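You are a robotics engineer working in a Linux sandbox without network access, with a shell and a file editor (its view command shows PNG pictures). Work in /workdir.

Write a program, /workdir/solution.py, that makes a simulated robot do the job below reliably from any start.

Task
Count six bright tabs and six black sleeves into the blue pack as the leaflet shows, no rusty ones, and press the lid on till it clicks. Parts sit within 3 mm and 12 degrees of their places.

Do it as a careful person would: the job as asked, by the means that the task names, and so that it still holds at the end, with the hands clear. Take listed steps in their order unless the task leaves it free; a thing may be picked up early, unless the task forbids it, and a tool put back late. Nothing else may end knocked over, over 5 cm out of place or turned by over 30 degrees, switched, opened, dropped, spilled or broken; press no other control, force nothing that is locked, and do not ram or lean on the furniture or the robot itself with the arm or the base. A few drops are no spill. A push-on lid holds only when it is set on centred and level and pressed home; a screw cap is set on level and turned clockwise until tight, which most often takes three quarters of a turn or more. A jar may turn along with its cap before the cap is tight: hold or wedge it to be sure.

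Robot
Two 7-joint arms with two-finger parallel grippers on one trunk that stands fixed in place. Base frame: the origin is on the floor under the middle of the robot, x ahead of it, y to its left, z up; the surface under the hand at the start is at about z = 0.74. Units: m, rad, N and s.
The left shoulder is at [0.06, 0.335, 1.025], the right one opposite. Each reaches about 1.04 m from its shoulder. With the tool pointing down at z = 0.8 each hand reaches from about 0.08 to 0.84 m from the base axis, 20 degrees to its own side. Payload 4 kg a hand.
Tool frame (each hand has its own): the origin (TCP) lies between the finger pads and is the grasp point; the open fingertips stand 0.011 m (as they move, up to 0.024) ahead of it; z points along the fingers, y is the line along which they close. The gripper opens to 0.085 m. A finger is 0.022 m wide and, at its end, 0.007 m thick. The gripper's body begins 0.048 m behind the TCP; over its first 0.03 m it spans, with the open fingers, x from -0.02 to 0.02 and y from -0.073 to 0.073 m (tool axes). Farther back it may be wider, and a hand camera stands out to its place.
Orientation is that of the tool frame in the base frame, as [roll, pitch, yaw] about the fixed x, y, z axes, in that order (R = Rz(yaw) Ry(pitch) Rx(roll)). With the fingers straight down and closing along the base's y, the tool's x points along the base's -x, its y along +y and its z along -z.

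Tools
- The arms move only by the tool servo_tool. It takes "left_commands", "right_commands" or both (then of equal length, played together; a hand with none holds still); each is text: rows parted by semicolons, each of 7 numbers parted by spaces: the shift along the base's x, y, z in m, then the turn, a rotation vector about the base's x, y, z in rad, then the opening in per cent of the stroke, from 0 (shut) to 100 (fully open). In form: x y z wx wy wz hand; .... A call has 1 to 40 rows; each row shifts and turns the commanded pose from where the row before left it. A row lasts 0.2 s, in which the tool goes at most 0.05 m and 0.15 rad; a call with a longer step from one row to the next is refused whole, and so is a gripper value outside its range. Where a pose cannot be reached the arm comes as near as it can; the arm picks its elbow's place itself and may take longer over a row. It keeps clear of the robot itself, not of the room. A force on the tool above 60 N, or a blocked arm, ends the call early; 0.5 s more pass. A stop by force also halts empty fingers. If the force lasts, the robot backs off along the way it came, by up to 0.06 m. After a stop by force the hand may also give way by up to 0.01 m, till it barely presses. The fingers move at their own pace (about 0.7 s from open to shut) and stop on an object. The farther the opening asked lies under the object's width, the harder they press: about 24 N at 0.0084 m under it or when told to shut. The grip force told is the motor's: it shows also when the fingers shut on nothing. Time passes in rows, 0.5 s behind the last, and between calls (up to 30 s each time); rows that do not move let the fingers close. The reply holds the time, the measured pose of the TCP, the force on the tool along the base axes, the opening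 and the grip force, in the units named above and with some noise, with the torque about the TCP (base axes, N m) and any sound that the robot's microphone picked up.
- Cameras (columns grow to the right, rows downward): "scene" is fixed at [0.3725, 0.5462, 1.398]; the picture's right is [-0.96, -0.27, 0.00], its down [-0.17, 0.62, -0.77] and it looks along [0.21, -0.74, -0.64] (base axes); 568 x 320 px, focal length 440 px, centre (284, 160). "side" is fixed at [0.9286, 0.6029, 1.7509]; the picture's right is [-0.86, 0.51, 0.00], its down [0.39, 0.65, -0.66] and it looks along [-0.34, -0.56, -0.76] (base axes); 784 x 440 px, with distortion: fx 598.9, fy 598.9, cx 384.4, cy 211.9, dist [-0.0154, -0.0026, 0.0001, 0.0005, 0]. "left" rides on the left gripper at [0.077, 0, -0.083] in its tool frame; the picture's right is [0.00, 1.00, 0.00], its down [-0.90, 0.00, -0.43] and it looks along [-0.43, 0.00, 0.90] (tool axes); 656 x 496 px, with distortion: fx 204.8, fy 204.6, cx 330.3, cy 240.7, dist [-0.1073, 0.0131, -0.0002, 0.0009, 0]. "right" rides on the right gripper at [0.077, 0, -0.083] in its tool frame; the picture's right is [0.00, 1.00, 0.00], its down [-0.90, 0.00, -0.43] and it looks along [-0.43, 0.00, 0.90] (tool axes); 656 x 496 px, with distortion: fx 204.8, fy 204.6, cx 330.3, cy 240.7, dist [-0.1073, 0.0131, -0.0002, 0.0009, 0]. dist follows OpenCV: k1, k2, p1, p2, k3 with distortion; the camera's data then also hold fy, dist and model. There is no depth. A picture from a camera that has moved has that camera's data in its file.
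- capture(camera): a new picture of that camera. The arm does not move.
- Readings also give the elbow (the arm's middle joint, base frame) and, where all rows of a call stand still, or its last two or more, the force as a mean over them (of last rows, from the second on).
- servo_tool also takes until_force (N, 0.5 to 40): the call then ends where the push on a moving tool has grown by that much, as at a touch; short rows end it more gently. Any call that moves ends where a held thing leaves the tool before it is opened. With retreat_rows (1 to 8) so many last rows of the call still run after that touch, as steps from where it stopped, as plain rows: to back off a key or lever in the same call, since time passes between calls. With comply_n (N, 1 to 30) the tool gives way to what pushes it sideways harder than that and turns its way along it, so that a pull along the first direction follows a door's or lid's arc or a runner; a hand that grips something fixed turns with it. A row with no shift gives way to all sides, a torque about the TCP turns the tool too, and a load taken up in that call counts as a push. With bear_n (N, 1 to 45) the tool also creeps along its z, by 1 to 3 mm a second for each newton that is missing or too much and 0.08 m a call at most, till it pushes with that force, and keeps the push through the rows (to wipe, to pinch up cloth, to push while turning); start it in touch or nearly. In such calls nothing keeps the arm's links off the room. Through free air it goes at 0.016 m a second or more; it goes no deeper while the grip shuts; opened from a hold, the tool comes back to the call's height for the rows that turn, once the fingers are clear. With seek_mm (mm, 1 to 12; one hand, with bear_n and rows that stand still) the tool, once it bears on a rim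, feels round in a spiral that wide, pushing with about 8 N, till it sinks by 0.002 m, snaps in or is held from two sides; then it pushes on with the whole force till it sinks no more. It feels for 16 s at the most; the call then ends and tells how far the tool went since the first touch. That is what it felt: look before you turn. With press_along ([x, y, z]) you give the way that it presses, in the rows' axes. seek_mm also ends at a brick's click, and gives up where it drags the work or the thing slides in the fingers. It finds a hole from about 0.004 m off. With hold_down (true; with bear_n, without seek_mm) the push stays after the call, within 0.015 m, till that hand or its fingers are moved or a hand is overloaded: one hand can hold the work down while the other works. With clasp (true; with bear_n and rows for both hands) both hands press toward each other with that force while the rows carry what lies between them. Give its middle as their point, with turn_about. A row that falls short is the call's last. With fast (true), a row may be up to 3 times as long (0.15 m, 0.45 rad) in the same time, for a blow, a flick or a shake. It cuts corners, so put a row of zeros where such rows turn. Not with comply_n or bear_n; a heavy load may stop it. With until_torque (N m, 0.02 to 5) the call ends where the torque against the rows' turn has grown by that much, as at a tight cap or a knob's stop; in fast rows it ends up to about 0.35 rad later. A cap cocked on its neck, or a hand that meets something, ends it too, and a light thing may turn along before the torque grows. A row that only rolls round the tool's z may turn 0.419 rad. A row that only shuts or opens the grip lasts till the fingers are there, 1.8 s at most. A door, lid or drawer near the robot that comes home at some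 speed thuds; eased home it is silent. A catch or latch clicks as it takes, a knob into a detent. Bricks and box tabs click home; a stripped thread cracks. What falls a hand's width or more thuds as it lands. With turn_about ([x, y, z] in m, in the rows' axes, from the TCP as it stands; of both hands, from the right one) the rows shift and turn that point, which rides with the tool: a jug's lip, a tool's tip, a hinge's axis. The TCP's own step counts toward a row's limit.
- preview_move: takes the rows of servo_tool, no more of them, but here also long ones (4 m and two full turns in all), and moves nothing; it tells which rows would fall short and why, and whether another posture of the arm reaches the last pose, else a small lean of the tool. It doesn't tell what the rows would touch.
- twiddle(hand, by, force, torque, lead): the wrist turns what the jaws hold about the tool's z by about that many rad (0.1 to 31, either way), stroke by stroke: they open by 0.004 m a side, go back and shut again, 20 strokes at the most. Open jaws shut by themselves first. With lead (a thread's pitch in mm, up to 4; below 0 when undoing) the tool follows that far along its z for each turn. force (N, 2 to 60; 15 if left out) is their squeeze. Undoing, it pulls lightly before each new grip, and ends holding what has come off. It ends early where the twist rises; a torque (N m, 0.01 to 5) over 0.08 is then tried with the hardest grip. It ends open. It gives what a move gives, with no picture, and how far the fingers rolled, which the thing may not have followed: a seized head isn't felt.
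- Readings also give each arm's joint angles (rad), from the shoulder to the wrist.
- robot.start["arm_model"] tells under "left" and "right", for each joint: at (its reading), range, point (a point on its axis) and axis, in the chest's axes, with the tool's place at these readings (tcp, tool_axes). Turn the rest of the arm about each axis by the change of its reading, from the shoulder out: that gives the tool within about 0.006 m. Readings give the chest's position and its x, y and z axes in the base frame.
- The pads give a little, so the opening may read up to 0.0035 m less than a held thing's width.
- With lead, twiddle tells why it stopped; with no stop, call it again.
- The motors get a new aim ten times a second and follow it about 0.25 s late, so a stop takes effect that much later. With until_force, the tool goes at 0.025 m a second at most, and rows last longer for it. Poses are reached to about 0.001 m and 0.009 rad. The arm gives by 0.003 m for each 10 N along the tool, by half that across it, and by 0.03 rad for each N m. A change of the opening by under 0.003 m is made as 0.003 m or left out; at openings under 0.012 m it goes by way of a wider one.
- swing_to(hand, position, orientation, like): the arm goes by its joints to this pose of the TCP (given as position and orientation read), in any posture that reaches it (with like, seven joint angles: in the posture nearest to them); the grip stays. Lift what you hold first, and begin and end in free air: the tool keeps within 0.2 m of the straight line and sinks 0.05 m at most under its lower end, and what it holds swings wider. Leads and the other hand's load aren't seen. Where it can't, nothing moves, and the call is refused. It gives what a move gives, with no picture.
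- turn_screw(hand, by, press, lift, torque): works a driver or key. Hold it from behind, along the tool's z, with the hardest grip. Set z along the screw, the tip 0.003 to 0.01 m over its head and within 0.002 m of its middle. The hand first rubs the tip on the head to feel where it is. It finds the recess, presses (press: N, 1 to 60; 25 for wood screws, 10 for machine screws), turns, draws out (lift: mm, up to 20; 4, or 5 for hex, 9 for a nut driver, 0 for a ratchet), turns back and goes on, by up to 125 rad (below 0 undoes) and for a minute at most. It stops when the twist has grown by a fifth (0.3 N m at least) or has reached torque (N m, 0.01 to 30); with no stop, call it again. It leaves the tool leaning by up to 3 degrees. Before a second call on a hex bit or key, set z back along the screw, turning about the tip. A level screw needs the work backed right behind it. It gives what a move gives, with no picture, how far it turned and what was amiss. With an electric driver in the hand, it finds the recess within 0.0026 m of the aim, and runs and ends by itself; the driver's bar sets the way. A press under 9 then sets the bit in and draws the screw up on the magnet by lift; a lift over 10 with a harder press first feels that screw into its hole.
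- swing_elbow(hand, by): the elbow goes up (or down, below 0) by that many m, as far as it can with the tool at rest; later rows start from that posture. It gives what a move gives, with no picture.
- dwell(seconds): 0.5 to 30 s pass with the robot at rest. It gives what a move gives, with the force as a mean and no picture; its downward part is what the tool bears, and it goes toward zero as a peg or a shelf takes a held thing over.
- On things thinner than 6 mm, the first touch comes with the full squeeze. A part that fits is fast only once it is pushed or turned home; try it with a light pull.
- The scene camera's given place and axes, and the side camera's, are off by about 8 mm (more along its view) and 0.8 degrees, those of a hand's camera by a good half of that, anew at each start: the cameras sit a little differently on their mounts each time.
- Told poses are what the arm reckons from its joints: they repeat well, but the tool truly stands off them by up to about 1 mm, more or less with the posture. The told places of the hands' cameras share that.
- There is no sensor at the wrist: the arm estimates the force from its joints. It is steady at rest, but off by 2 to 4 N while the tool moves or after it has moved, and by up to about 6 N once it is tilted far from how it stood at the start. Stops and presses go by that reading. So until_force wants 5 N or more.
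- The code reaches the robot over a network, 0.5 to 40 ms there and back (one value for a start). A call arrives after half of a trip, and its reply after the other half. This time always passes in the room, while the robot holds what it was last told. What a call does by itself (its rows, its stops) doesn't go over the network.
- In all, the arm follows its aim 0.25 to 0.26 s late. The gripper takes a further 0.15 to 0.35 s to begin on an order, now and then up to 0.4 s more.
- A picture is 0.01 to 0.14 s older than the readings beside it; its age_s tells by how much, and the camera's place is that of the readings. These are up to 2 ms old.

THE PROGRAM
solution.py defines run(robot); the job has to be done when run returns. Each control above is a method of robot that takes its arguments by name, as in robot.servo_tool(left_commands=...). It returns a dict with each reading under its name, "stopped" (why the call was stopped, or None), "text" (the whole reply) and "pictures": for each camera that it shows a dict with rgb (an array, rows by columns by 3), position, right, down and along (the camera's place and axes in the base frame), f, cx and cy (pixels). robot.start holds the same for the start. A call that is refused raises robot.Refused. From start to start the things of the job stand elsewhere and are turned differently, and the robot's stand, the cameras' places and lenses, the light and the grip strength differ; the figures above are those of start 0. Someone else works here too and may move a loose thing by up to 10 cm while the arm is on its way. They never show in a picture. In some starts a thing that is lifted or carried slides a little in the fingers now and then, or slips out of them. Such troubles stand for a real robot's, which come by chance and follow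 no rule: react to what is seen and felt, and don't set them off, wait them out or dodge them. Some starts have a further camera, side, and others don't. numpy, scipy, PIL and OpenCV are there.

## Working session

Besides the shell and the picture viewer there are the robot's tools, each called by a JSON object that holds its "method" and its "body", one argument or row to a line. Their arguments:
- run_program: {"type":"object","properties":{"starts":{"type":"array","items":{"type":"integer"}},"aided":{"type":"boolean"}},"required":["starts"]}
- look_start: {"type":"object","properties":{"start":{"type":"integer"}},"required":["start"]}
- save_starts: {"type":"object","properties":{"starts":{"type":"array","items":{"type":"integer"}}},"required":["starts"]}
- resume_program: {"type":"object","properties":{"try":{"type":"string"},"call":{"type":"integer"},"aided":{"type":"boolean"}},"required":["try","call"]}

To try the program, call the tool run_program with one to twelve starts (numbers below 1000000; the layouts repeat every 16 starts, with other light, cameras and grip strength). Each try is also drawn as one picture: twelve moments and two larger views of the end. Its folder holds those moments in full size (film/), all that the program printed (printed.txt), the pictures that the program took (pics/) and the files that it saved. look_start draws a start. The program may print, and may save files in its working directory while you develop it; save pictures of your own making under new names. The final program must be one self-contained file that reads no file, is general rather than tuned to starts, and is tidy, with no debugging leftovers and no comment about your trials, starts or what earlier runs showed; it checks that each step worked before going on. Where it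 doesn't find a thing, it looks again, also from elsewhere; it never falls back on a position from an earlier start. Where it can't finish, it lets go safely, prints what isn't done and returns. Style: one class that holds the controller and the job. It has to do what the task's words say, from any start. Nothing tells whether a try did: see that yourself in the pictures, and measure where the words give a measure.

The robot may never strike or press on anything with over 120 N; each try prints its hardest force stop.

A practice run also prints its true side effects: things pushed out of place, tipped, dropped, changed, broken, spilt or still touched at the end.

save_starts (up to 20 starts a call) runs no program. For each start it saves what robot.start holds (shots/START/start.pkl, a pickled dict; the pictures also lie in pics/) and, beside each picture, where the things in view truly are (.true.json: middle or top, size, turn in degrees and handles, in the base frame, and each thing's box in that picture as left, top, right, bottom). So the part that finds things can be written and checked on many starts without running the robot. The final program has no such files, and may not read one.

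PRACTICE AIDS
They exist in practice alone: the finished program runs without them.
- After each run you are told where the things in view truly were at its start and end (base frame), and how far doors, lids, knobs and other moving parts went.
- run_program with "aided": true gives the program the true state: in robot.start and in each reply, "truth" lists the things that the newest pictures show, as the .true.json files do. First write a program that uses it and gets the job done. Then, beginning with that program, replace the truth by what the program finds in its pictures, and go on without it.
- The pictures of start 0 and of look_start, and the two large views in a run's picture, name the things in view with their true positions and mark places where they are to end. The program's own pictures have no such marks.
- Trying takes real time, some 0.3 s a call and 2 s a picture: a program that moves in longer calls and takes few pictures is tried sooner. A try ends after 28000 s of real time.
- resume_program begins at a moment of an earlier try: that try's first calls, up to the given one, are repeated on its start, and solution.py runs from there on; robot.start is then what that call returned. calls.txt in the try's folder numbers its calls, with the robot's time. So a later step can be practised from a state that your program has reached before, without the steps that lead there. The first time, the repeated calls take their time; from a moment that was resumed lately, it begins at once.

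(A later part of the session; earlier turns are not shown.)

```bash
cd /workdir && sed -n 340,670p src/3_job.py
```

```text
            spots = self.free_spots(thing, TABLE_Z + LID_HALF[2], (-0.175, -0.22))
            return self.plan(thing, ANY_LID_GRASPS, turned(spots, 2))
        standing = turned(self.free_spots(thing, TABLE_Z + SLEEVE_HALF[2]), 12)
        way = self.plan(thing, STANDING_GRASPS if upright(thing) else RAISING_GRASPS, standing)
        if way or upright(thing):
            return way
        holds, gap = RAISING_GRASPS
        effort = self.judge(thing, gap)
        lying = sorted((spot @ LYING for spot in turned(self.free_spots(thing, TABLE_Z + SLEEVE_HALF[1]), 12)),
                       key=lambda spot: min(effort(hand, spot @ hold) for hand in SIDE for hold in holds))[:12]
        return self.plan(thing, LYING_GRASPS, lying) or self.plan(thing, WIDE_GRASPS, lying)

    def plan_tipping(self, tab):
        """A way to pinch a tab that stands on edge or leans, and to tip it over near the board's front edge."""
        closing = tab.pose[:3, 1 if abs(tab.pose[2, 1]) < 0.75 else 0]
        level = inverse(tab.pose) @ flat(*tab.pose[:3, 3], np.arctan2(-closing[0], closing[1]))
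        holds = [level @ hold for hold in grasps(np.arange(-4, 6) * 0.0015, [0], shifts=np.arange(-3, 4) * 0.004)]
        spots = self.free_spots(tab, BOARD_Z + top_of(tab) - tab.pose[2, 3] + 0.007, [-0.085])
        tipped = [spot @ flat(0, 0, 0, np.pi / 2) @ frame(turn=(roll, 0, 0)) @ inverse(level)
                  for spot in turned(spots, 2) for roll in (-0.35, 0.35)]
        ways = (self.plan(tab, ([hold for hold in holds if bite(hold) > share], 0.018), tipped)
                for share in (0.55, 0.3, 0.1))
        return next(filter(None, ways), None)

    def handy_overhangs(self, tab):
        """The poses over an edge from which a flat tab could be packed, each with its cost, the easiest first."""
        (hold, _), gap = OVERHANG_GRASPS
        effort, seats = self.judge(tab, gap), self.next_seat(tab, self.slots, SLOT_V)
        packing = {hand: min((effort(hand, seat @ hold) for seat in seats), default=np.inf) for hand in SIDE}
        rated = [(min(effort(hand, goal @ hold) + packing[hand] for hand in SIDE) + 30 * distance(goal, tab.pose), goal)
                 for goal in overhangs(self.board, tab)]
        return sorted((pair for pair in rated if pair[0] < np.inf), key=lambda pair: pair[0])

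    def plan_slide(self, tab):
        """A way to slide a flat tab to an edge, by a point where it is turned; None if no sampled one is free."""
        effort, things = self.judge(tab, 0), fixtures(self.board) + self.loose_things(but=tab)

        def free(hand, hold, pose):
            lying = pose @ inverse(hold)
            return (floor_height(apply(inverse(self.board) @ lying, 0.003 * CORNERS)).min() > lying[2, 3] - 0.001
                    and clearance(lying, own_box(tab), things) > -0.0015 and effort(hand, pose) < np.inf)

        starts = [(hand, hold) for hand in SIDE for hold in SLIDING_HOLDS if effort(hand, tab.pose @ hold) < np.inf]
        ends, random, ways = self.handy_overhangs(tab), np.random.default_rng(len(self.failed)), []
        for _ in range(4000 if starts and ends else 0):
            hand, hold = starts[random.integers(len(starts))]
            cost, goal = ends[int(len(ends) * random.random() ** 3)]
            turning = tab.pose[:3, 3] + self.board[:3, :2] @ random.normal(0, (0.03, 0.1)) * random.random()
            corners = tab.pose, placed(tab.pose, turning), placed(goal, turning), goal @ frame((0, 0, -0.006)), goal
            if len(ways) < 40 and all(free(hand, hold, corner @ hold) for corner in corners[1:]):
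                poses = route(hand, [corner @ hold for corner in corners], 0.005)
                if all(free(hand, hold, pose) for pose in poses[2:]):
                    cost += max(effort(hand, pose) for pose in poses) + 0.05 * len(poses) + 300 * np.hypot(*hold[::2, 3])
                    ways.append(SimpleNamespace(thing=tab, hand=hand, poses=poses, goal=goal, cost=cost))
        return self.easiest(ways)

    # Handling

    def hover(self, way, height):
        """Brings the open hand above a thing, in the planned hold, and looks."""
        return self.look_from(way.hand, raised(way.thing.pose @ way.hold, height), way.gap)

    def approach(self, hand, target, gap):
        """Lines the hand up just above a pose, with its fingers at an opening."""
        self.gap[hand] = gap
        if hand != self.working or np.abs(target - self.tool(hand)).max() > 0.05:
            self.travel(hand, raised(target, 0.03))
        if abs(self.state[hand + "_finger_gap"] - gap) > 0.002:
            self.grip(hand, gap)
        self.line_up(hand, raised(target, 0.02))

    def pick(self, way):
        hand, target = way.hand, way.thing.pose @ way.hold
        self.approach(hand, target, way.gap)
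        if self.lower(hand, target, step=0.003) > 0.002:
            self.fail(target, "the fingers met something on their way down")
        self.carrying = way
        self.grip(hand, max(2 * way.thing.half[1] - 0.008, 0))
        if not self.holds(hand):
            self.fail(target, "the fingers found nothing to hold")

    def pick_sleeve(self, way):
        before = raised(way.thing.pose @ way.hold @ frame((0, 0, -0.025)), 0.015)
        self.refit(way.thing, self.look_from(way.hand, before, way.gap + 0.015))
        self.pick(way)

    def pick_lid(self, way):
        if not self.lid_is_on():
            seen = find_lid([self.hover(way, height) for height in (0.07, 0.035)], self.lid.pose, self.board)
            if not seen or distance(seen.pose, self.lid.pose) > 0.008:
                self.fail(self.tool(way.hand), "the lid isn't where it was")
            self.lid.pose = seen.pose
        self.pick(way)

    def release(self):
        way, self.carrying = self.carrying, None
        self.grip(way.hand, max(way.gap, 0.014))
        self.lift(way.hand, 0.035)

    def set_down(self, way):
        """Carries the held thing to a free spot; the longer it is, the more its height there may be off."""
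        target, play = way.goal @ way.hold, 0.08 * way.thing.half.max()
        self.lift(way.hand, 0.02)
        self.travel(way.hand, raised(target, 0.025))
        if self.lower(way.hand, target, beyond=play, step=0.002) > 0.005 + play:
            self.fail(target, "something is in the way at the free spot")
        self.release()
        way.thing.pose, way.thing.awkward, way.thing.level = way.goal, way.goal[2, 2] < 0.5, True

    def insert(self, way, depth, beyond):
        """Carries the held thing to the pack and lowers it into its place, feeling for that if it catches."""
        hand, place = way.hand, inverse(self.pack) @ way.goal
        self.lift(hand, 0.02)
        self.travel(hand, raised(way.goal @ way.hold, depth + 0.02))
        if way.thing is not self.lid:
            self.find_pack(self.look(hand))
        for offset in FEELING:
            target = self.pack @ flat(*offset) @ place @ way.hold
            self.line_up(hand, raised(target, depth + 0.008))
            if not self.holds(hand):
                raise RuntimeError("a part slipped from the fingers")
            if self.lower(hand, target, beyond) < depth - 0.0033:
                self.release()
                return
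            self.lift(hand, 0.008)
        self.fail(target, "a part doesn't go into its place")

    def pack_part(self, way, row):
        """Puts the held tab or sleeve into the pack, and looks whether it stands there."""
        self.insert(way, DECK_Z - PACK_SEAT_Z, beyond=0.003)
        column = self.column_of(way.goal)
        shows, v = (shows_tab, SLOT_V) if row is self.slots else (shows_sleeve, POCKET_V)
        view, = self.tour(way.hand, [(-SIDE[way.hand] * COLUMNS[column], PACK_V + v - 0.018, 0.82, 0.15)])
        self.find_pack(view)
        row[column] = bool(shows([view], self.seat(column, v, way.thing.half)))
        if not row[column]:
            raise RuntimeError("a part isn't seen in its place")
        self.count([view])

    def move_aside(self, things):
        """Takes the first of some sleeves or lids that can be reached to a free spot; tells whether one could."""
        way = next(filter(None, map(self.plan_aside, things)), None)
        if way:
            if way.thing is self.lid:
                self.pick_lid(way)
            else:
                self.pick_sleeve(way)
            self.set_down(way)
        return bool(way)

    def make_room(self, things, trouble):
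        """Moves the nearest sleeve or the lid away from some things that the hands can't get at."""
        def room(other):
            return clearance(other.pose, own_box(other), things)

        others = [other for other in (*self.sleeves, self.lid) if other and all(other is not t for t in things)]
        if not self.move_aside(sorted((other for other in others if room(other) < 0.07), key=room)):
            raise RuntimeError(trouble)

    def slide(self, way):
        """Drags a flat tab along under the shut fingertips, which lag a little behind their aim."""
        hand, start, end = way.hand, way.poses[0], way.poses[-1]
        self.approach(hand, start, 0)
        if self.lower(hand, start, beyond=0.002, step=0.002) > 0.003:
            self.fail(start, "the fingers met something on their way down")
        if self.play(hand, [STILL] * 3 + rows_along(way.poses), bear_n=8):
            self.fail(start, "the fallen tab doesn't slide")
        self.play(hand, [np.r_[(end - self.tool(hand))[:2, 3], np.zeros(4)], STILL], bear_n=8)
        self.lift(hand, 0.035)
        way.thing.pose = way.goal

    def let_go(self):
        """Puts back what the working hand holds, lifts it clear and brings it to rest."""
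        way = self.carrying
        if way and self.holds(way.hand):
            origin = way.thing.pose @ way.hold
            if distance(origin, self.tool(way.hand)) > 0.005:
                self.travel(way.hand, raised(origin, 0.03))
                self.line_up(way.hand, raised(origin, 0.02))
                self.lower(way.hand, origin)
        if way:
            self.release()
        if self.working:
            self.park(self.working)

    # The job

    def pack_tab(self):
        bright = [tab for tab in self.tabs if not tab.rusty]
        way = self.easiest(self.plan(tab, TAB_GRASPS, self.next_seat(tab, self.slots, SLOT_V)) for tab in bright)
        if not way:
            self.make_room([self.fallen_tab] if self.fallen_tab else bright, "no bright tab was found within reach")
            return
        tab = way.thing
        board = sight(self.hover(way, 0.025), self.board, RACK_EDGES)
        if board is None:
            self.fail(self.tool(way.hand), "the rack isn't where it was")
        tab.pose = board @ inverse(self.board) @ tab.pose
        self.pick(way)
        self.tabs = [other for other in self.tabs if other is not tab]
        self.pack_part(way, self.slots)

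    def rescue_tab(self):
        """Takes a fallen tab one step on: to lie flat, to overhang an edge, into the pack; tells whether it could."""
        tab = self.fallen_tab
        view = abs(tab.pose[2, 1]) > 0.9 and self.look_down_on(tab, "left" if tab.pose[1, 3] > 0 else "right")
        seen = view and find_flat_tab(view, self.board, tab.pose[:3, 3])
        if seen:
            tab.pose = seen.pose
            if way := self.plan(tab, OVERHANG_GRASPS, self.next_seat(tab, self.slots, SLOT_V)):
                self.pick(way)
                self.fallen_tab = None
                self.pack_part(way, self.slots)
            elif way := self.plan_slide(tab):
                self.slide(way)
        elif way := self.plan_tipping(tab):
            self.pick(way)
            self.set_down(way)
            self.take_stock()
        return bool(way)

    def pack_sleeve(self):
        """Packs a standing sleeve whose oval is plain from above; else fetches an awkward one to a free spot."""
        def way_in(sleeve):
            return self.plan(sleeve, SLEEVE_GRASPS, self.next_seat(sleeve, self.pockets, POCKET_V))

        sleeves = self.sleeves[:self.pockets.count(False)]
        way = self.easiest(way_in(sleeve) for sleeve in sleeves if not sleeve.awkward)
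        if not way:
            if not self.move_aside(sorted(sleeves, key=upright, reverse=True)):
                self.make_room(sleeves, "no sleeve was found within reach")
            return
        sleeve = way.thing
        view = self.look_down_on(sleeve, way.hand)
        seen = view and self.refit(sleeve, view)
        if seen:
            sleeve.pose = seen.pose
        way = seen and seen.share > 0.88 and way_in(sleeve)
        if not way:
            sleeve.awkward = True
            return
        self.pick_sleeve(way)
        if self.state[way.hand + "_finger_gap"] > 2 * SLEEVE_HALF[1] + 0.00095:
            raise RuntimeError("a sleeve isn't held across its narrow side")
        self.sleeves = [other for other in self.sleeves if other is not sleeve]
        self.pack_part(way, self.pockets)

    def put_lid_on(self):
        """Sets the lid on and presses it home; takes it to a free spot first if it is awkward to get at."""
        if not self.lid:
            raise RuntimeError("the lid wasn't found")
        if self.lid_is_on():
            self.lid.pose, self.lid.level = self.lid_seat(), True
        way = self.lid.level and self.plan(self.lid, LID_GRASPS, turned([self.lid_seat()], 2))
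        if way:
            place = inverse(self.pack) @ way.goal
            if not self.lid_is_on():
                self.find_pack(self.look_from(way.hand, raised(way.goal @ way.hold, 0.03), way.gap))
            way.goal = self.pack @ place
            self.pick_lid(way)
            self.sounds = ""
            self.insert(way, DECK_Z - LID_SEAT_Z, beyond=-0.003)
            self.lid.pose = self.lid_seat()
            self.press_lid(way.hand)
        elif not self.move_aside([self.lid]):
            self.make_room([self.lid], "the lid is out of reach")

    def press_lid(self, hand):
        """Presses on the lid's middle with shut fingers till it clicks; if it doesn't, eases it off the nest's rim."""
        self.grip(hand, 0)
        top = within_reach(hand, self.lid_seat() @ aimed(UP * LID_HALF[2], np.pi / 2 * (1 + SIDE[hand])))
        for nudge in (0, -0.001, 0.001):
            self.move(hand, raised(top, 0.012))
            if self.lower(hand, top, beyond=0.004) > 0.005:
                raise RuntimeError("the lid sits too high to be pressed")
            if nudge:
                self.play(hand, [np.r_[nudge * self.pack[:3, 1], 0, 0, 0]] * 3, bear_n=5, press_along=[0, 0, -1])
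            for force in (15, 30, 45):
                self.play(hand, [STILL] * 10, bear_n=force, press_along=[0, 0, -1])
                self.closed = "snap" in self.sounds or "click" in self.sounds
                if self.closed:
                    break
            self.lift(hand, 0.03)
            if self.closed:
                return
        raise RuntimeError("the lid didn't click")

    def step(self):
        if self.fallen_tab and self.rescue_tab():
            return
        if not all(self.slots):
            self.pack_tab()
        elif not all(self.pockets):
            self.pack_sleeve()
        else:
            self.put_lid_on()

    def attempt(self, *actions):
        """Does some actions in turn; tells whether they all worked out."""
        try:
            for action in actions:
                action()
        except (RuntimeError, self.robot.Refused) as trouble:
            print(f"Setback: {trouble}.")
            return False
        return True

    def work(self):
        """Packs step by step; after a setback it lets go and takes stock again."""
        worked, setbacks = False, 0
        for _ in range(MOST_STEPS):
            worked = self.attempt(self.step) if worked else self.attempt(self.let_go, self.take_stock)
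            setbacks += not worked
            if self.closed or setbacks > MOST_SETBACKS:
                break
        if not any(self.attempt(self.let_go) for _ in range(3)):
            print("Not done: the hands aren't clear.")
        if self.closed:
            print("Done: six tabs and six sleeves are packed, and the lid clicked.")
        else:
            print(f"Not done: {self.slots.count(False)} tabs and {self.pockets.count(False)} sleeves are missing "
                  "from the pack, and the lid isn't pressed on.")


def run(robot):
    Packer(robot).work()
```

```bash
cd /workdir && cat dev/main.py dev/ed.py dev/rv.py dev/stop.py dev/embed.py dev/exp4.py dev/build.sh dev/show.sh
```

```text
def _fmt(c, t):
    if not t: return 'None'
    P = inverse(c.board) @ t.pose; up = P[2, 2] > .9
    if not up: P = P @ inverse(LYING)
    return f"({P[0,3]*1000:.1f},{P[1,3]*1000:.1f},{P[2,3]*1000:.1f},y{np.degrees(yaw_of(P)):.0f}{'' if up else ' L%.2f' % P[2,2]} s{getattr(t,'share',0):.2f})"
def _truth(c, key, near=None):
    T = [t for t in (c.robot.truth or []) if key in t['name'] and (near is None or np.linalg.norm(t['centre'] - near) < .02 and 'board' not in t['name'] and 'blue' not in t['name'])]
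    return ' '.join('(%.1f,%.1f,%.0f,y%.0f,t%d)' % (*(apply(inverse(c.board), t['centre']) * 1000), t['yaw'] - np.degrees(yaw_of(c.board)), t['tilt']) for t in T)
def _trace(name):
    f = getattr(Packer, name)
    def g(c, *a, **k):
        LOG('>', name, *[f'{x.hand} cost{x.cost:.1f} lean{np.degrees(np.arccos(-.99999*(x.thing.pose@x.hold)[2,2])):.0f}/{np.degrees(np.arccos(-.99999*(x.goal@x.hold)[2,2])):.0f} {_fmt(c, x.thing)}' if hasattr(x, 'hold')
                         else f'{x.hand} n{len(x.poses)} to {_fmt(c, SimpleNamespace(pose=x.goal))}' if hasattr(x, 'poses') else _fmt(c, x) if hasattr(x, 'half') else x for x in a if not isinstance(x, (list, np.ndarray, float)) and not hasattr(x, 'grey')])
        try: out = f(c, *a, **k)
        except RuntimeError as e:
            if name in ('step', 'take_stock', 'let_go'): LOG('!!', name, e)
            raise
        finally:
            if name in ('step', 'take_stock'):
                _pk.dump({k: v for k, v in vars(c).items() if k not in ('robot', 'state', 'first_stock')}, open(f'state_{c.robot.n}.pkl', 'wb'))
        if name == 'take_stock':
            LOG('= stock', ''.join('R' if t.rusty else 'b' for t in c.tabs), ''.join(str(int(x)) for x in c.slots + c.pockets), *[_fmt(c, s) for s in c.sleeves], 'lid', _fmt(c, c.lid), 'fallen', _fmt(c, c.fallen_tab))
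        if name == 'refit': LOG('= refit', _fmt(c, out), _truth(c, 'sleeve', out.pose[:3, 3]))
        if name == 'pick_lid': LOG('= lid', _fmt(c, c.lid), _truth(c, 'lid'))
        if name == 'pack_part': LOG('= packed', _truth(c, '', a[0].goal[:3, 3]))
        return out
    setattr(Packer, name, g)
for _n in 'step take_stock tour look_down_on look_for_lid refit pick pick_lid set_down insert pack_part make_room slide let_go rescue_tab press_lid park'.split(): _trace(_n)
_lower = Packer.lower
def _low(c, *a, **k):
    out = _lower(c, *a, **k); LOG('= left %.1f' % (out * 1000)); return out
Packer.lower = _low
_fft = find_flat_tab
def find_flat_tab(view, board, near):
    out = _fft(view, board, near); LOG('= flat', _fmt(_C[0], out), _truth(_C[0], 'tab', near)); return out
_C = []
_init = Packer.__init__
def _ini(c, r): _init(c, r); _C[:] = [c]
Packer.__init__ = _ini
def run(robot):
    c = Packer(Rec(robot)); t0 = _time.process_time()
    c.work()
    print('cpu', round(_time.process_time() - t0))
class Ed:
    def __init__(s,p): s.p='/workdir/'+p; s.s=open(s.p).read()
    def sub(s,a,b):
        assert s.s.count(a)==1,(s.s.count(a),a); s.s=s.s.replace(a,b); s.save()
    def between(s,a,b,new):
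        i=s.s.index(a); j=s.s.index(b,i+1) if b else len(s.s); s.s=s.s[:i]+new+s.s[j:]; s.save()
    def save(s): open(s.p,'w').write(s.s)
V,R,J=Ed('src/1_vision.py'),Ed('src/2_reach.py'),Ed('src/3_job.py')
# offline access to recorded runs: views(d) -> list of views with .n .hand .tool .truth .rgb
import sys,glob,pickle,time
for _f in sorted(glob.glob('src/[1-9]*.py')): exec(open(_f).read())
exec(open('dev/rec.py').read())
np.set_printoptions(precision=2,suppress=True,linewidth=220)
def state(d,last=False):
    fs=sorted(glob.glob(d+'/state_*.pkl'),key=lambda f:int(f.split('_')[-1][:-4]))
    return SimpleNamespace(**pickle.load(open(fs[-1 if last else 0],'rb'))) if fs else None
def views(d,keep=None):
    st=state(d); out={}; s=None
    for n,(name,kw,o) in enumerate(records(d)):
        if 'time_s' in o: s=o
        if name=='capture' and kw['camera'] in SIDE and (keep is None or n in keep):
            o=decode(o); h=kw['camera']; v=make_view(o['pictures'][h])
            v.tool=frame(s[h+'_position'],Rotation.from_euler('xyz',s[h+'_orientation']).as_rotvec())
            v.mount=inverse(v.tool)@v.told; v.gap=s[h+'_finger_gap']; v.hand=h; v.truth=o.get('truth'); v.n=n; v.rgb=o['pictures'][h]['rgb']
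            if st and h in st.correction:
                v.pose=v.told@st.correction[h]; hide_fingers(v,v.mount@st.correction[h],v.gap)
            out[n]=v
    return out
def calls_in(d,tag,first=True):
    "capture call numbers that follow '> tag' lines"
    out=[];on=None
    for l in open(d+'/log.txt'):
        if l.startswith('> '+tag): on=l.strip()
        elif on and ' capture ' in l:
            out.append((int(l.split()[0][1:]),on)); on=None
    return out
def montage(ims,cols,out='dev/a.png'):
    ims=list(ims)
    while len(ims)%cols: ims.append(ims[0]*0)
    cv2.imwrite(out,np.vstack([np.hstack(ims[i:i+cols]) for i in range(0,len(ims),cols)])[:,:,::-1])
def crop(v,p,r=30,sc=4,txt='',pts=None):
    c=project(v,np.array(p,float)); im=cv2.getRectSubPix(v.rgb,(2*r+1,2*r+1),tuple(map(float,c)))
    im=cv2.resize(im,None,fx=sc,fy=sc,interpolation=cv2.INTER_CUBIC)
    if pts is not None:
        for q in (project(v,pts)-c+r+.5)*sc: cv2.circle(im,(int(q[0]),int(q[1])),1,(255,0,0),-1)
    cv2.putText(im,str(txt),(3,12),0,0.4,(255,255,0),1); return im
def surveys(d):
    "lists of capture numbers, one per take_stock, with the state saved after it"
    out=[];cur=[];on=False;last=0
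    for l in open(d+'/log.txt'):
        if l.startswith('  #'): last=int(l.split()[0][1:])
        if l.startswith('= stock'): out.append((cur,SimpleNamespace(**pickle.load(open(f'{d}/state_{last}.pkl','rb'))))); cur=[]; on=False
        elif l.startswith('> tour'): on=True
        elif on and ' capture ' in l: cur.append(last)
    return out
def truths(V,key):
    T=[]
    for v in V:
        for t in v.truth or []:
            if key in t['name'] and all(np.linalg.norm(np.subtract(t['centre'],o['centre']))>.004 for o in T): T.append(t)
    return T


class _Stop(Exception): pass
_ts = Packer.take_stock
def _take(c):
    _ts(c)
    if c.slots.count(False) > sum(not t.rusty for t in c.tabs):
        seen = {}
        for h in sorted(SIDE, key=lambda hand: hand != c.working):
            for stop in (SURVEY[0], SURVEY[3]):
                c.tour(h, [stop]); seen.update({tuple(t['centre']): t for t in c.robot.truth if 'bright' in t['name']})
        for t in seen.values():
            u, v, z = apply(inverse(c.board), t['centre'])
            if t['tilt'] > 12:
                LOG('> fallen', '(%.0f,%.0f,%.0f,y%d,t%d)' % (u * 1e3, v * 1e3, z * 1e3, t['yaw'] - np.degrees(yaw_of(c.board)), t['tilt']), t)
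                h = 'left' if u < 0 else 'right'
                for tw in (.3, 1.57, 2.8):
                    pose = c.board @ aimed((0, 0, 0.8), np.pi / 2 + SIDE[h] * tw, 0, gap=OPEN)
                    pose[:2, 3] += (t['centre'] - apply(pose, (0.035, 0, 0)))[:2]
                    try: c.travel(h, within_reach(h, pose)); c.look(h)
                    except RuntimeError as e: LOG(e)
        raise _Stop
Packer.take_stock = _take
def run(robot):
    c = Packer(Rec(robot))
    try: c.work()
    except _Stop: print('stopped: fallen tab')
# usage: embed.py run_dir [state n] -> dev/st.py with resumed(robot)
import sys,glob,pickle,base64,zlib
fs=sorted(glob.glob(sys.argv[1]+'/state_*.pkl'),key=lambda f:int(f.split('_')[-1][:-4]))
f=sys.argv[1]+'/state_%s.pkl'%sys.argv[2] if sys.argv[2:] else fs[-1]
open('dev/st.py','w').write('''

def resumed(robot):
    import base64, zlib
    c = Packer(Rec(robot)); vars(c).update(_pk.loads(zlib.decompress(base64.b64decode(%r)))); return c
'''%base64.b64encode(zlib.compress(open(f,'rb').read())))
print(f)


def run(robot):
    c = Packer(Rec(robot)); rng = np.random.default_rng(int(abs(robot.start['left_position'][0]) * 1e4))
    c.find_board(); c.take_stock([view for hand in SIDE for view in c.calibrate_camera(hand)])
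    ins = Packer.insert
    def drop(c, way, thing, depth):
        h = way.hand; c.lift(h, 0.02)
        a = c.tool(h); a = raised(a, .83 - a[2, 3]); b = way.goal @ way.hold; b = raised(b, .83 - b[2, 3])
        poses = [c.tool(h)] + path(h, c.tool(h), a, .035); n0 = len(poses) - 1; poses += path(h, a, b, .035)
        rows = [np.r_[(q - p)[:3, 3], turn_of(q @ inverse(p))] for p, q in zip(poses, poses[1:])][:38]
        k = rng.integers(n0 if thing.half[1] < .002 else (n0 + len(rows)) // 2, len(rows))
        rows = (rows + [np.zeros(6)] * 2)[:k + 3]; c.gap[h] = .016
        c.state = c.robot.servo_tool(**{h + '_commands': ';'.join(' '.join('%.5f' % x for x in (*r, 0 if i < k else 19)) for i, r in enumerate(rows))})
        LOG('= dropped', k, len(poses)); raise RuntimeError('dropped')
    for i in rng.permutation([0, 0, 1, 1, 1, 1]):
        Packer.insert = drop if i else ins
        try: c.pack_tab()
        except RuntimeError as e: pass
    LOG('> after')
    seen = {}
    for h in sorted(SIDE, key=lambda hand: hand != c.working):
        for stop in SURVEY:
            c.tour(h, [stop]); seen.update({tuple(t['centre']): t for t in c.robot.truth if 'bright' in t['name']})
    for t in seen.values():
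        u, v, z = apply(inverse(c.board), t['centre'])
        if t['tilt'] > 12:
            LOG('> fallen', '(%.0f,%.0f,%.0f,y%d,t%d)' % (u * 1e3, v * 1e3, z * 1e3, t['yaw'] - np.degrees(yaw_of(c.board)), t['tilt']), t)
            h = 'left' if u < 0 else 'right'
            for tw in (.3, 1.57, 2.8):
                pose = c.board @ aimed((0, 0, 0.8), np.pi / 2 + SIDE[h] * tw, 0, gap=OPEN)
                pose[:2, 3] += (t['centre'] - apply(pose, (0.035, 0, 0)))[:2]
                try: c.travel(h, within_reach(h, pose)); c.look(h)
                except RuntimeError as e: LOG(e)
    _pk.dump({k: v for k, v in vars(c).items() if k not in ('robot', 'state')}, open(f'state_{c.robot.n}.pkl', 'wb'))
#!/bin/sh
# usage: build.sh [dev files...]   (no args: final)
cd /workdir
if [ $# -eq 0 ]; then cat src/[1-9]*.py > solution.py; else cat src/[1-9]*.py dev/wrap.py "$@" > solution.py; fi
python3 -c "import runpy; runpy.run_path(\"solution.py\"); print(\"build ok\")"
#!/bin/sh
grep -n -v '^  #' runs/$1/log.txt | grep -v ':> \(step\|pack_part\|park\|tour\|refit\|look_for\|let_go\|take_stock\|insert\|set_down\)' | cut -c1-${2:-150}
```

```bash
cd /workdir && cat dev/t29.py dev/t39.py dev/t40.py dev/t37.py dev/t28.py; ls runs | tail -30; du -sh runs; df -h . | tail -1
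```

```text
exec(open('dev/t28.py').read().split("if __name__")[0])
rng=np.random.default_rng(1); _C=[0]
find_flat_tab=lambda v,b,n:_C[0].fallen_tab
bad=0;tot=0
for d in sorted(glob.glob('runs/011_start*')):
  for k in (0,2,4):
    c=dry(d); _C[0]=c
    for i in range(rng.integers(0,6)): c.step()
    t=[t for t in c.tabs if not t.rusty][0]; c.tabs=[o for o in c.tabs if o is not t]; side=np.sign((inverse(c.board)@t.pose)[0,3])
    while True:
        p=np.array([side*(rng.uniform(.0,.24) if k%2 else rng.uniform(.085,.115)),rng.uniform(-.06,.02),0]); p[2]=floor_height(p)+.0005
        tab=SimpleNamespace(pose=c.board@flat(*p,rng.uniform(0,6.28))@LYING,half=TAB_HALF)
        if p[2] not in (.7555,.7535) and clearance(tab.pose,own_box(tab),fixtures(c.board)+c.loose_things())>-1e-5: break
    c.fallen_tab=tab; c.out=''; t0=time.time(); y=np.degrees(yaw_of(inverse(c.board)@tab.pose@inverse(LYING)))
    try:
        for i in range(9):
            if c.fallen_tab: c.step()
    except RuntimeError as e: c.out+=' !! '+str(e)
    tot+=1; bad+=bool(c.fallen_tab)
    print(d[-2:],''.join(str(int(x)) for x in c.slots),(p*1000).round(),round(y),c.out,round(time.time()-t0),'s')
print(bad,tot)
exec(open('dev/t20.py').read().split("if __name__")[0])
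def report(d,F,T,B,t0):
    print(d,'%.0fs'%(time.time()-t0),len(T),'fallen')
    for f in F:
        t=min(T,key=lambda t:np.linalg.norm(t['centre']-f.pose[:3,3])); L=inverse(B)@f.pose; c=apply(inverse(B),t['centre']); e=(L[:3,3]-c)*1000
        print(f'  s{f.share:.2f}',*((c*1000).round(),f"t{t['tilt']}",e.round(1),f'nz {abs(L[2,1]):.2f} h {(t["foot_top_z"][1]-t["foot_top_z"][0])*1000:.0f}/{2000*np.abs(L[2,:3])@TAB_HALF:.0f}') if np.abs(e).max()<12 else ('FALSE',(L[:3,3]*1000).round()))
for d,k in (('runs/019_start48',1),('runs/019_start48',2),('runs/020_start51',2)):
    S=surveys(d); s0=S[0][1]; ns,st=S[k]; V=views(d,S[0][0]+ns[-19:]); B=st.board
    c=Packer.__new__(Packer); vars(c).update(vars(s0)); c.fallen_tab=None; first=SimpleNamespace(things=c.loose_things(),views=registered([V[n] for n in S[0][0][1:]],B))
    vars(c).update(vars(st)); c.fallen_tab=None; vs=registered([V[n] for n in ns[-19:]],B)
    T=truths(vs[-14:],'bright'); c.tabs=[t for t in c.tabs if t.rusty or any(np.linalg.norm(x['centre']-t.pose[:3,3])<.003 for x in T)]
    t0=time.time(); report(d,find_fallen_tabs(vs,first,B,c.loose_things()),[t for t in T if t['tilt']>12],B,t0)
for d in sorted(glob.glob('runs/012_start*')):
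    st,P=pairs(d); s0=state(d); sl=state(d,True); B=st.board
    T=truths([n for o,n in P],'tab')
    things=[SimpleNamespace(pose=flat(*t['centre'],np.radians(t['yaw'])),half=TAB_HALF) for t in T if t['tilt']<=12]
    first=SimpleNamespace(things=s0.tabs,views=[o for o,n in P])
    t0=time.time(); report(d,find_fallen_tabs([n for o,n in P],first,B,things),[t for t in T if t['tilt']>12],B,t0)
exec(open('dev/rv.py').read())
def feat(vs,B,place): return np.array([np.abs(s[0]).mean(axis=1).min() for s in contrasts(vs,B@flat(*place,RACK_SEAT_Z+.013),(0.008,.0131))][:3])
d='runs/020_start51'; ns,st=surveys(d)[2]; V=views(d,ns[-16:]); print('\nfalse',feat(registered(list(V.values()),st.board),st.board,RACK_PLACES[3]))
for n in (171,169,165,188,178,163):
    src=open('src/1_vision.py').read(); exec(src[src.index('def find_flat_tab'):src.index('def sight')].replace('> 0.7 and level','> 0'))
    f=find_flat_tab(V[n],st.board,np.array([.608,.132,.76])); print(n,'%.2f'%f.share,f.pose[:3,3]*1000,f.pose[:3,2])
R=[]
for d in sorted(glob.glob('runs/020*')):
    ns,st=surveys(d)[0]; vs=registered(list(views(d,ns[1:]).values()),st.board)
    R.append([np.r_[feat(vs,st.board,apply(inverse(st.board),t.pose[:3,3])[:2]),-1,-1][:2] for t in st.tabs])
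print(np.min(R,axis=0).T)
# true and false lid scores for several sampling widths
exec(open('dev/rv.py').read())
src=open('src/1_vision.py').read(); code=src[src.index('def match_lid'):src.index('def fit_lid')]
cases=[]
for d in ['runs/017_start43','runs/016_start43','runs/019_start48','runs/020_start53','runs/020_start54','runs/020_start56','runs/020_start58','runs/020_start61']:
    L=open(d+'/log.txt').read().split('\n'); G=[]; on=0
    for l in L:
        if l.startswith(('> pick_lid','> look_for_lid')): on=2; G.append([l[2:6]])
        elif l.startswith('= stock'): on=0
        elif on and ' capture ' in l: G[-1].append(int(l.split()[0][1:])); on-=1
    G=[g for g in G if len(g)==3][:5]; V=views(d,sum([g[1:] for g in G],[])); st=state(d,True); kinds=set()
    for g in G:
        vs=[V[n] for n in g[1:]]; t=truths(vs,'lid')
        if not t or t[0]['centre'][2]>.76 or (g[0],vs[0].hand) in kinds: continue
        kinds.add((g[0],vs[0].hand)); t=t[0]
        cases.append((d[-2:]+g[0],[without_outlines(v,st.board) for v in vs],flat(*t['centre'],np.radians(t['yaw']))))
print([c[0] for c in cases])
for a,b,k in ((2,2,.025),(2,4,.025),(3,5,.025),(3,5,.018)):
    exec(code.replace('pixels - 2 * normal',f'pixels - {a} * normal').replace('pixels + 2 * normal',f'pixels + {b} * normal').replace('0.025',str(k)))
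    R=[]
    for name,w,T in cases:
        s,p=max([match_lid(w,T@flat(0,0,0,y)) for y in (-.04,0,.04)],key=lambda m:m[0])
        f=max(match_lid(w,T@flat(x,y,0,t))[0] for x,y,t in [(0,0,.5),(0,0,1),(0,0,1.57),(0,0,-.6),(0,.09,0),(0,-.09,0),(.06,0,0),(-.06,0,0),(0,.05,0),(0,-.05,0)])
        R.append((s,f,distance(p,T)*1000))
    print(a,b,k); print(np.array(R).T)
exec(open('dev/rv.py').read())
class Dry(Packer):
    def tool(s,h): return s.T[h]
    def play(s,h,rows,**k):
        for r in rows: r=np.array(r); s.T[h]=placed(frame(turn=r[3:])@s.T[h],s.T[h][:3,3]+r[:3])
        s.rows+=len(rows)
    def holds(s,h): return True
    def look(s,h): return 1
    def move(s,h,*t,**k):
        if len(t)>3: s.out+='~'
        Packer.move(s,h,*t,**k)
    def find_pack(s,v): pass
    def count(s,v): pass
    def refit(s,sl,v): return SimpleNamespace(pose=sl.pose,share=1)
    def pick(s,w):
        t=w.thing; T=t.pose@w.hold; G=w.goal@w.hold; tag='LID' if t is s.lid else 'T' if t.half[1]<.001 else 'S' if upright(t) else 'Ly'
        s.out+=f' {tag}{w.hand[0]}{np.degrees(np.arccos(-T[2,2]*.99999)):.0f}/{np.degrees(np.arccos(-G[2,2]*.99999)):.0f}:{w.cost:.1f}'.replace('0/0:',':'); Packer.pick(s,w)
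    def set_down(s,w): Packer.set_down(s,w); s.out+='>st'
    def slide(s,w): s.out+=f' slide{w.hand[0]}{len(w.poses)}'+str((apply(inverse(s.board),w.goal[:3,3])*1000).round()); Packer.slide(s,w)
    def press_lid(s,h): s.closed=True
    def take_stock(s): t=s.fallen_tab; t.pose=flat(*t.pose[:2,3],BOARD_Z+.0005,2.5)@LYING
sight=lambda v,p,e:p
shows_tab=shows_sleeve=lambda *a:True
find_lid=lambda v,p,b:SimpleNamespace(pose=p)
def dry(d):
    c=Dry(SimpleNamespace(start={h+k:v for h in SIDE for k,v in (('_joint angles',ELBOW_UP),('_finger_gap',.008))})); vars(c).update(vars(state(d))); c.out=''; c.rows=0; c.working=None
    c.T={h:flat(0.40,SIDE[h]*0.27,1.0,SIDE[h]*np.pi/2)@DOWN for h in SIDE}; c.lid.level=True
    for s in c.sleeves: s.awkward=not upright(s)
    if len(c.tabs)==7: c.tabs.append(SimpleNamespace(pose=c.board@flat(*RACK_PLACES[0],.764),half=TAB_HALF,rusty=False))
    return c
if __name__=='__main__':
  for d in sorted(glob.glob('runs/011_start*'))+['runs/012_start%d'%i for i in (1,6,9,10)]:
    if sys.argv[1:] and d.split('start')[1] not in sys.argv[1:]: continue
    c=dry(d); t=time.time()
    try:
        for i in range(30):
            if not c.closed: c.step()
    except RuntimeError as e: c.out+=' !! '+str(e)
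    print(d[-2:],c.out,round(time.time()-t),'s',c.rows)
012_start5
012_start6
012_start9
013_start5
014_start5
016_start36
016_start39
016_start40
016_start43
016_start44
016_start46
017_start36
017_start39
017_start43
017_start44
018_start48
018_start59
019_start48
020_start49
020_start50
020_start51
020_start53
020_start54
020_start56
020_start57
020_start58
020_start61
020_start62
020_start63
020_start64
6.1G	runs
/dev/vda        252G  7.8G   74G  10% /
```

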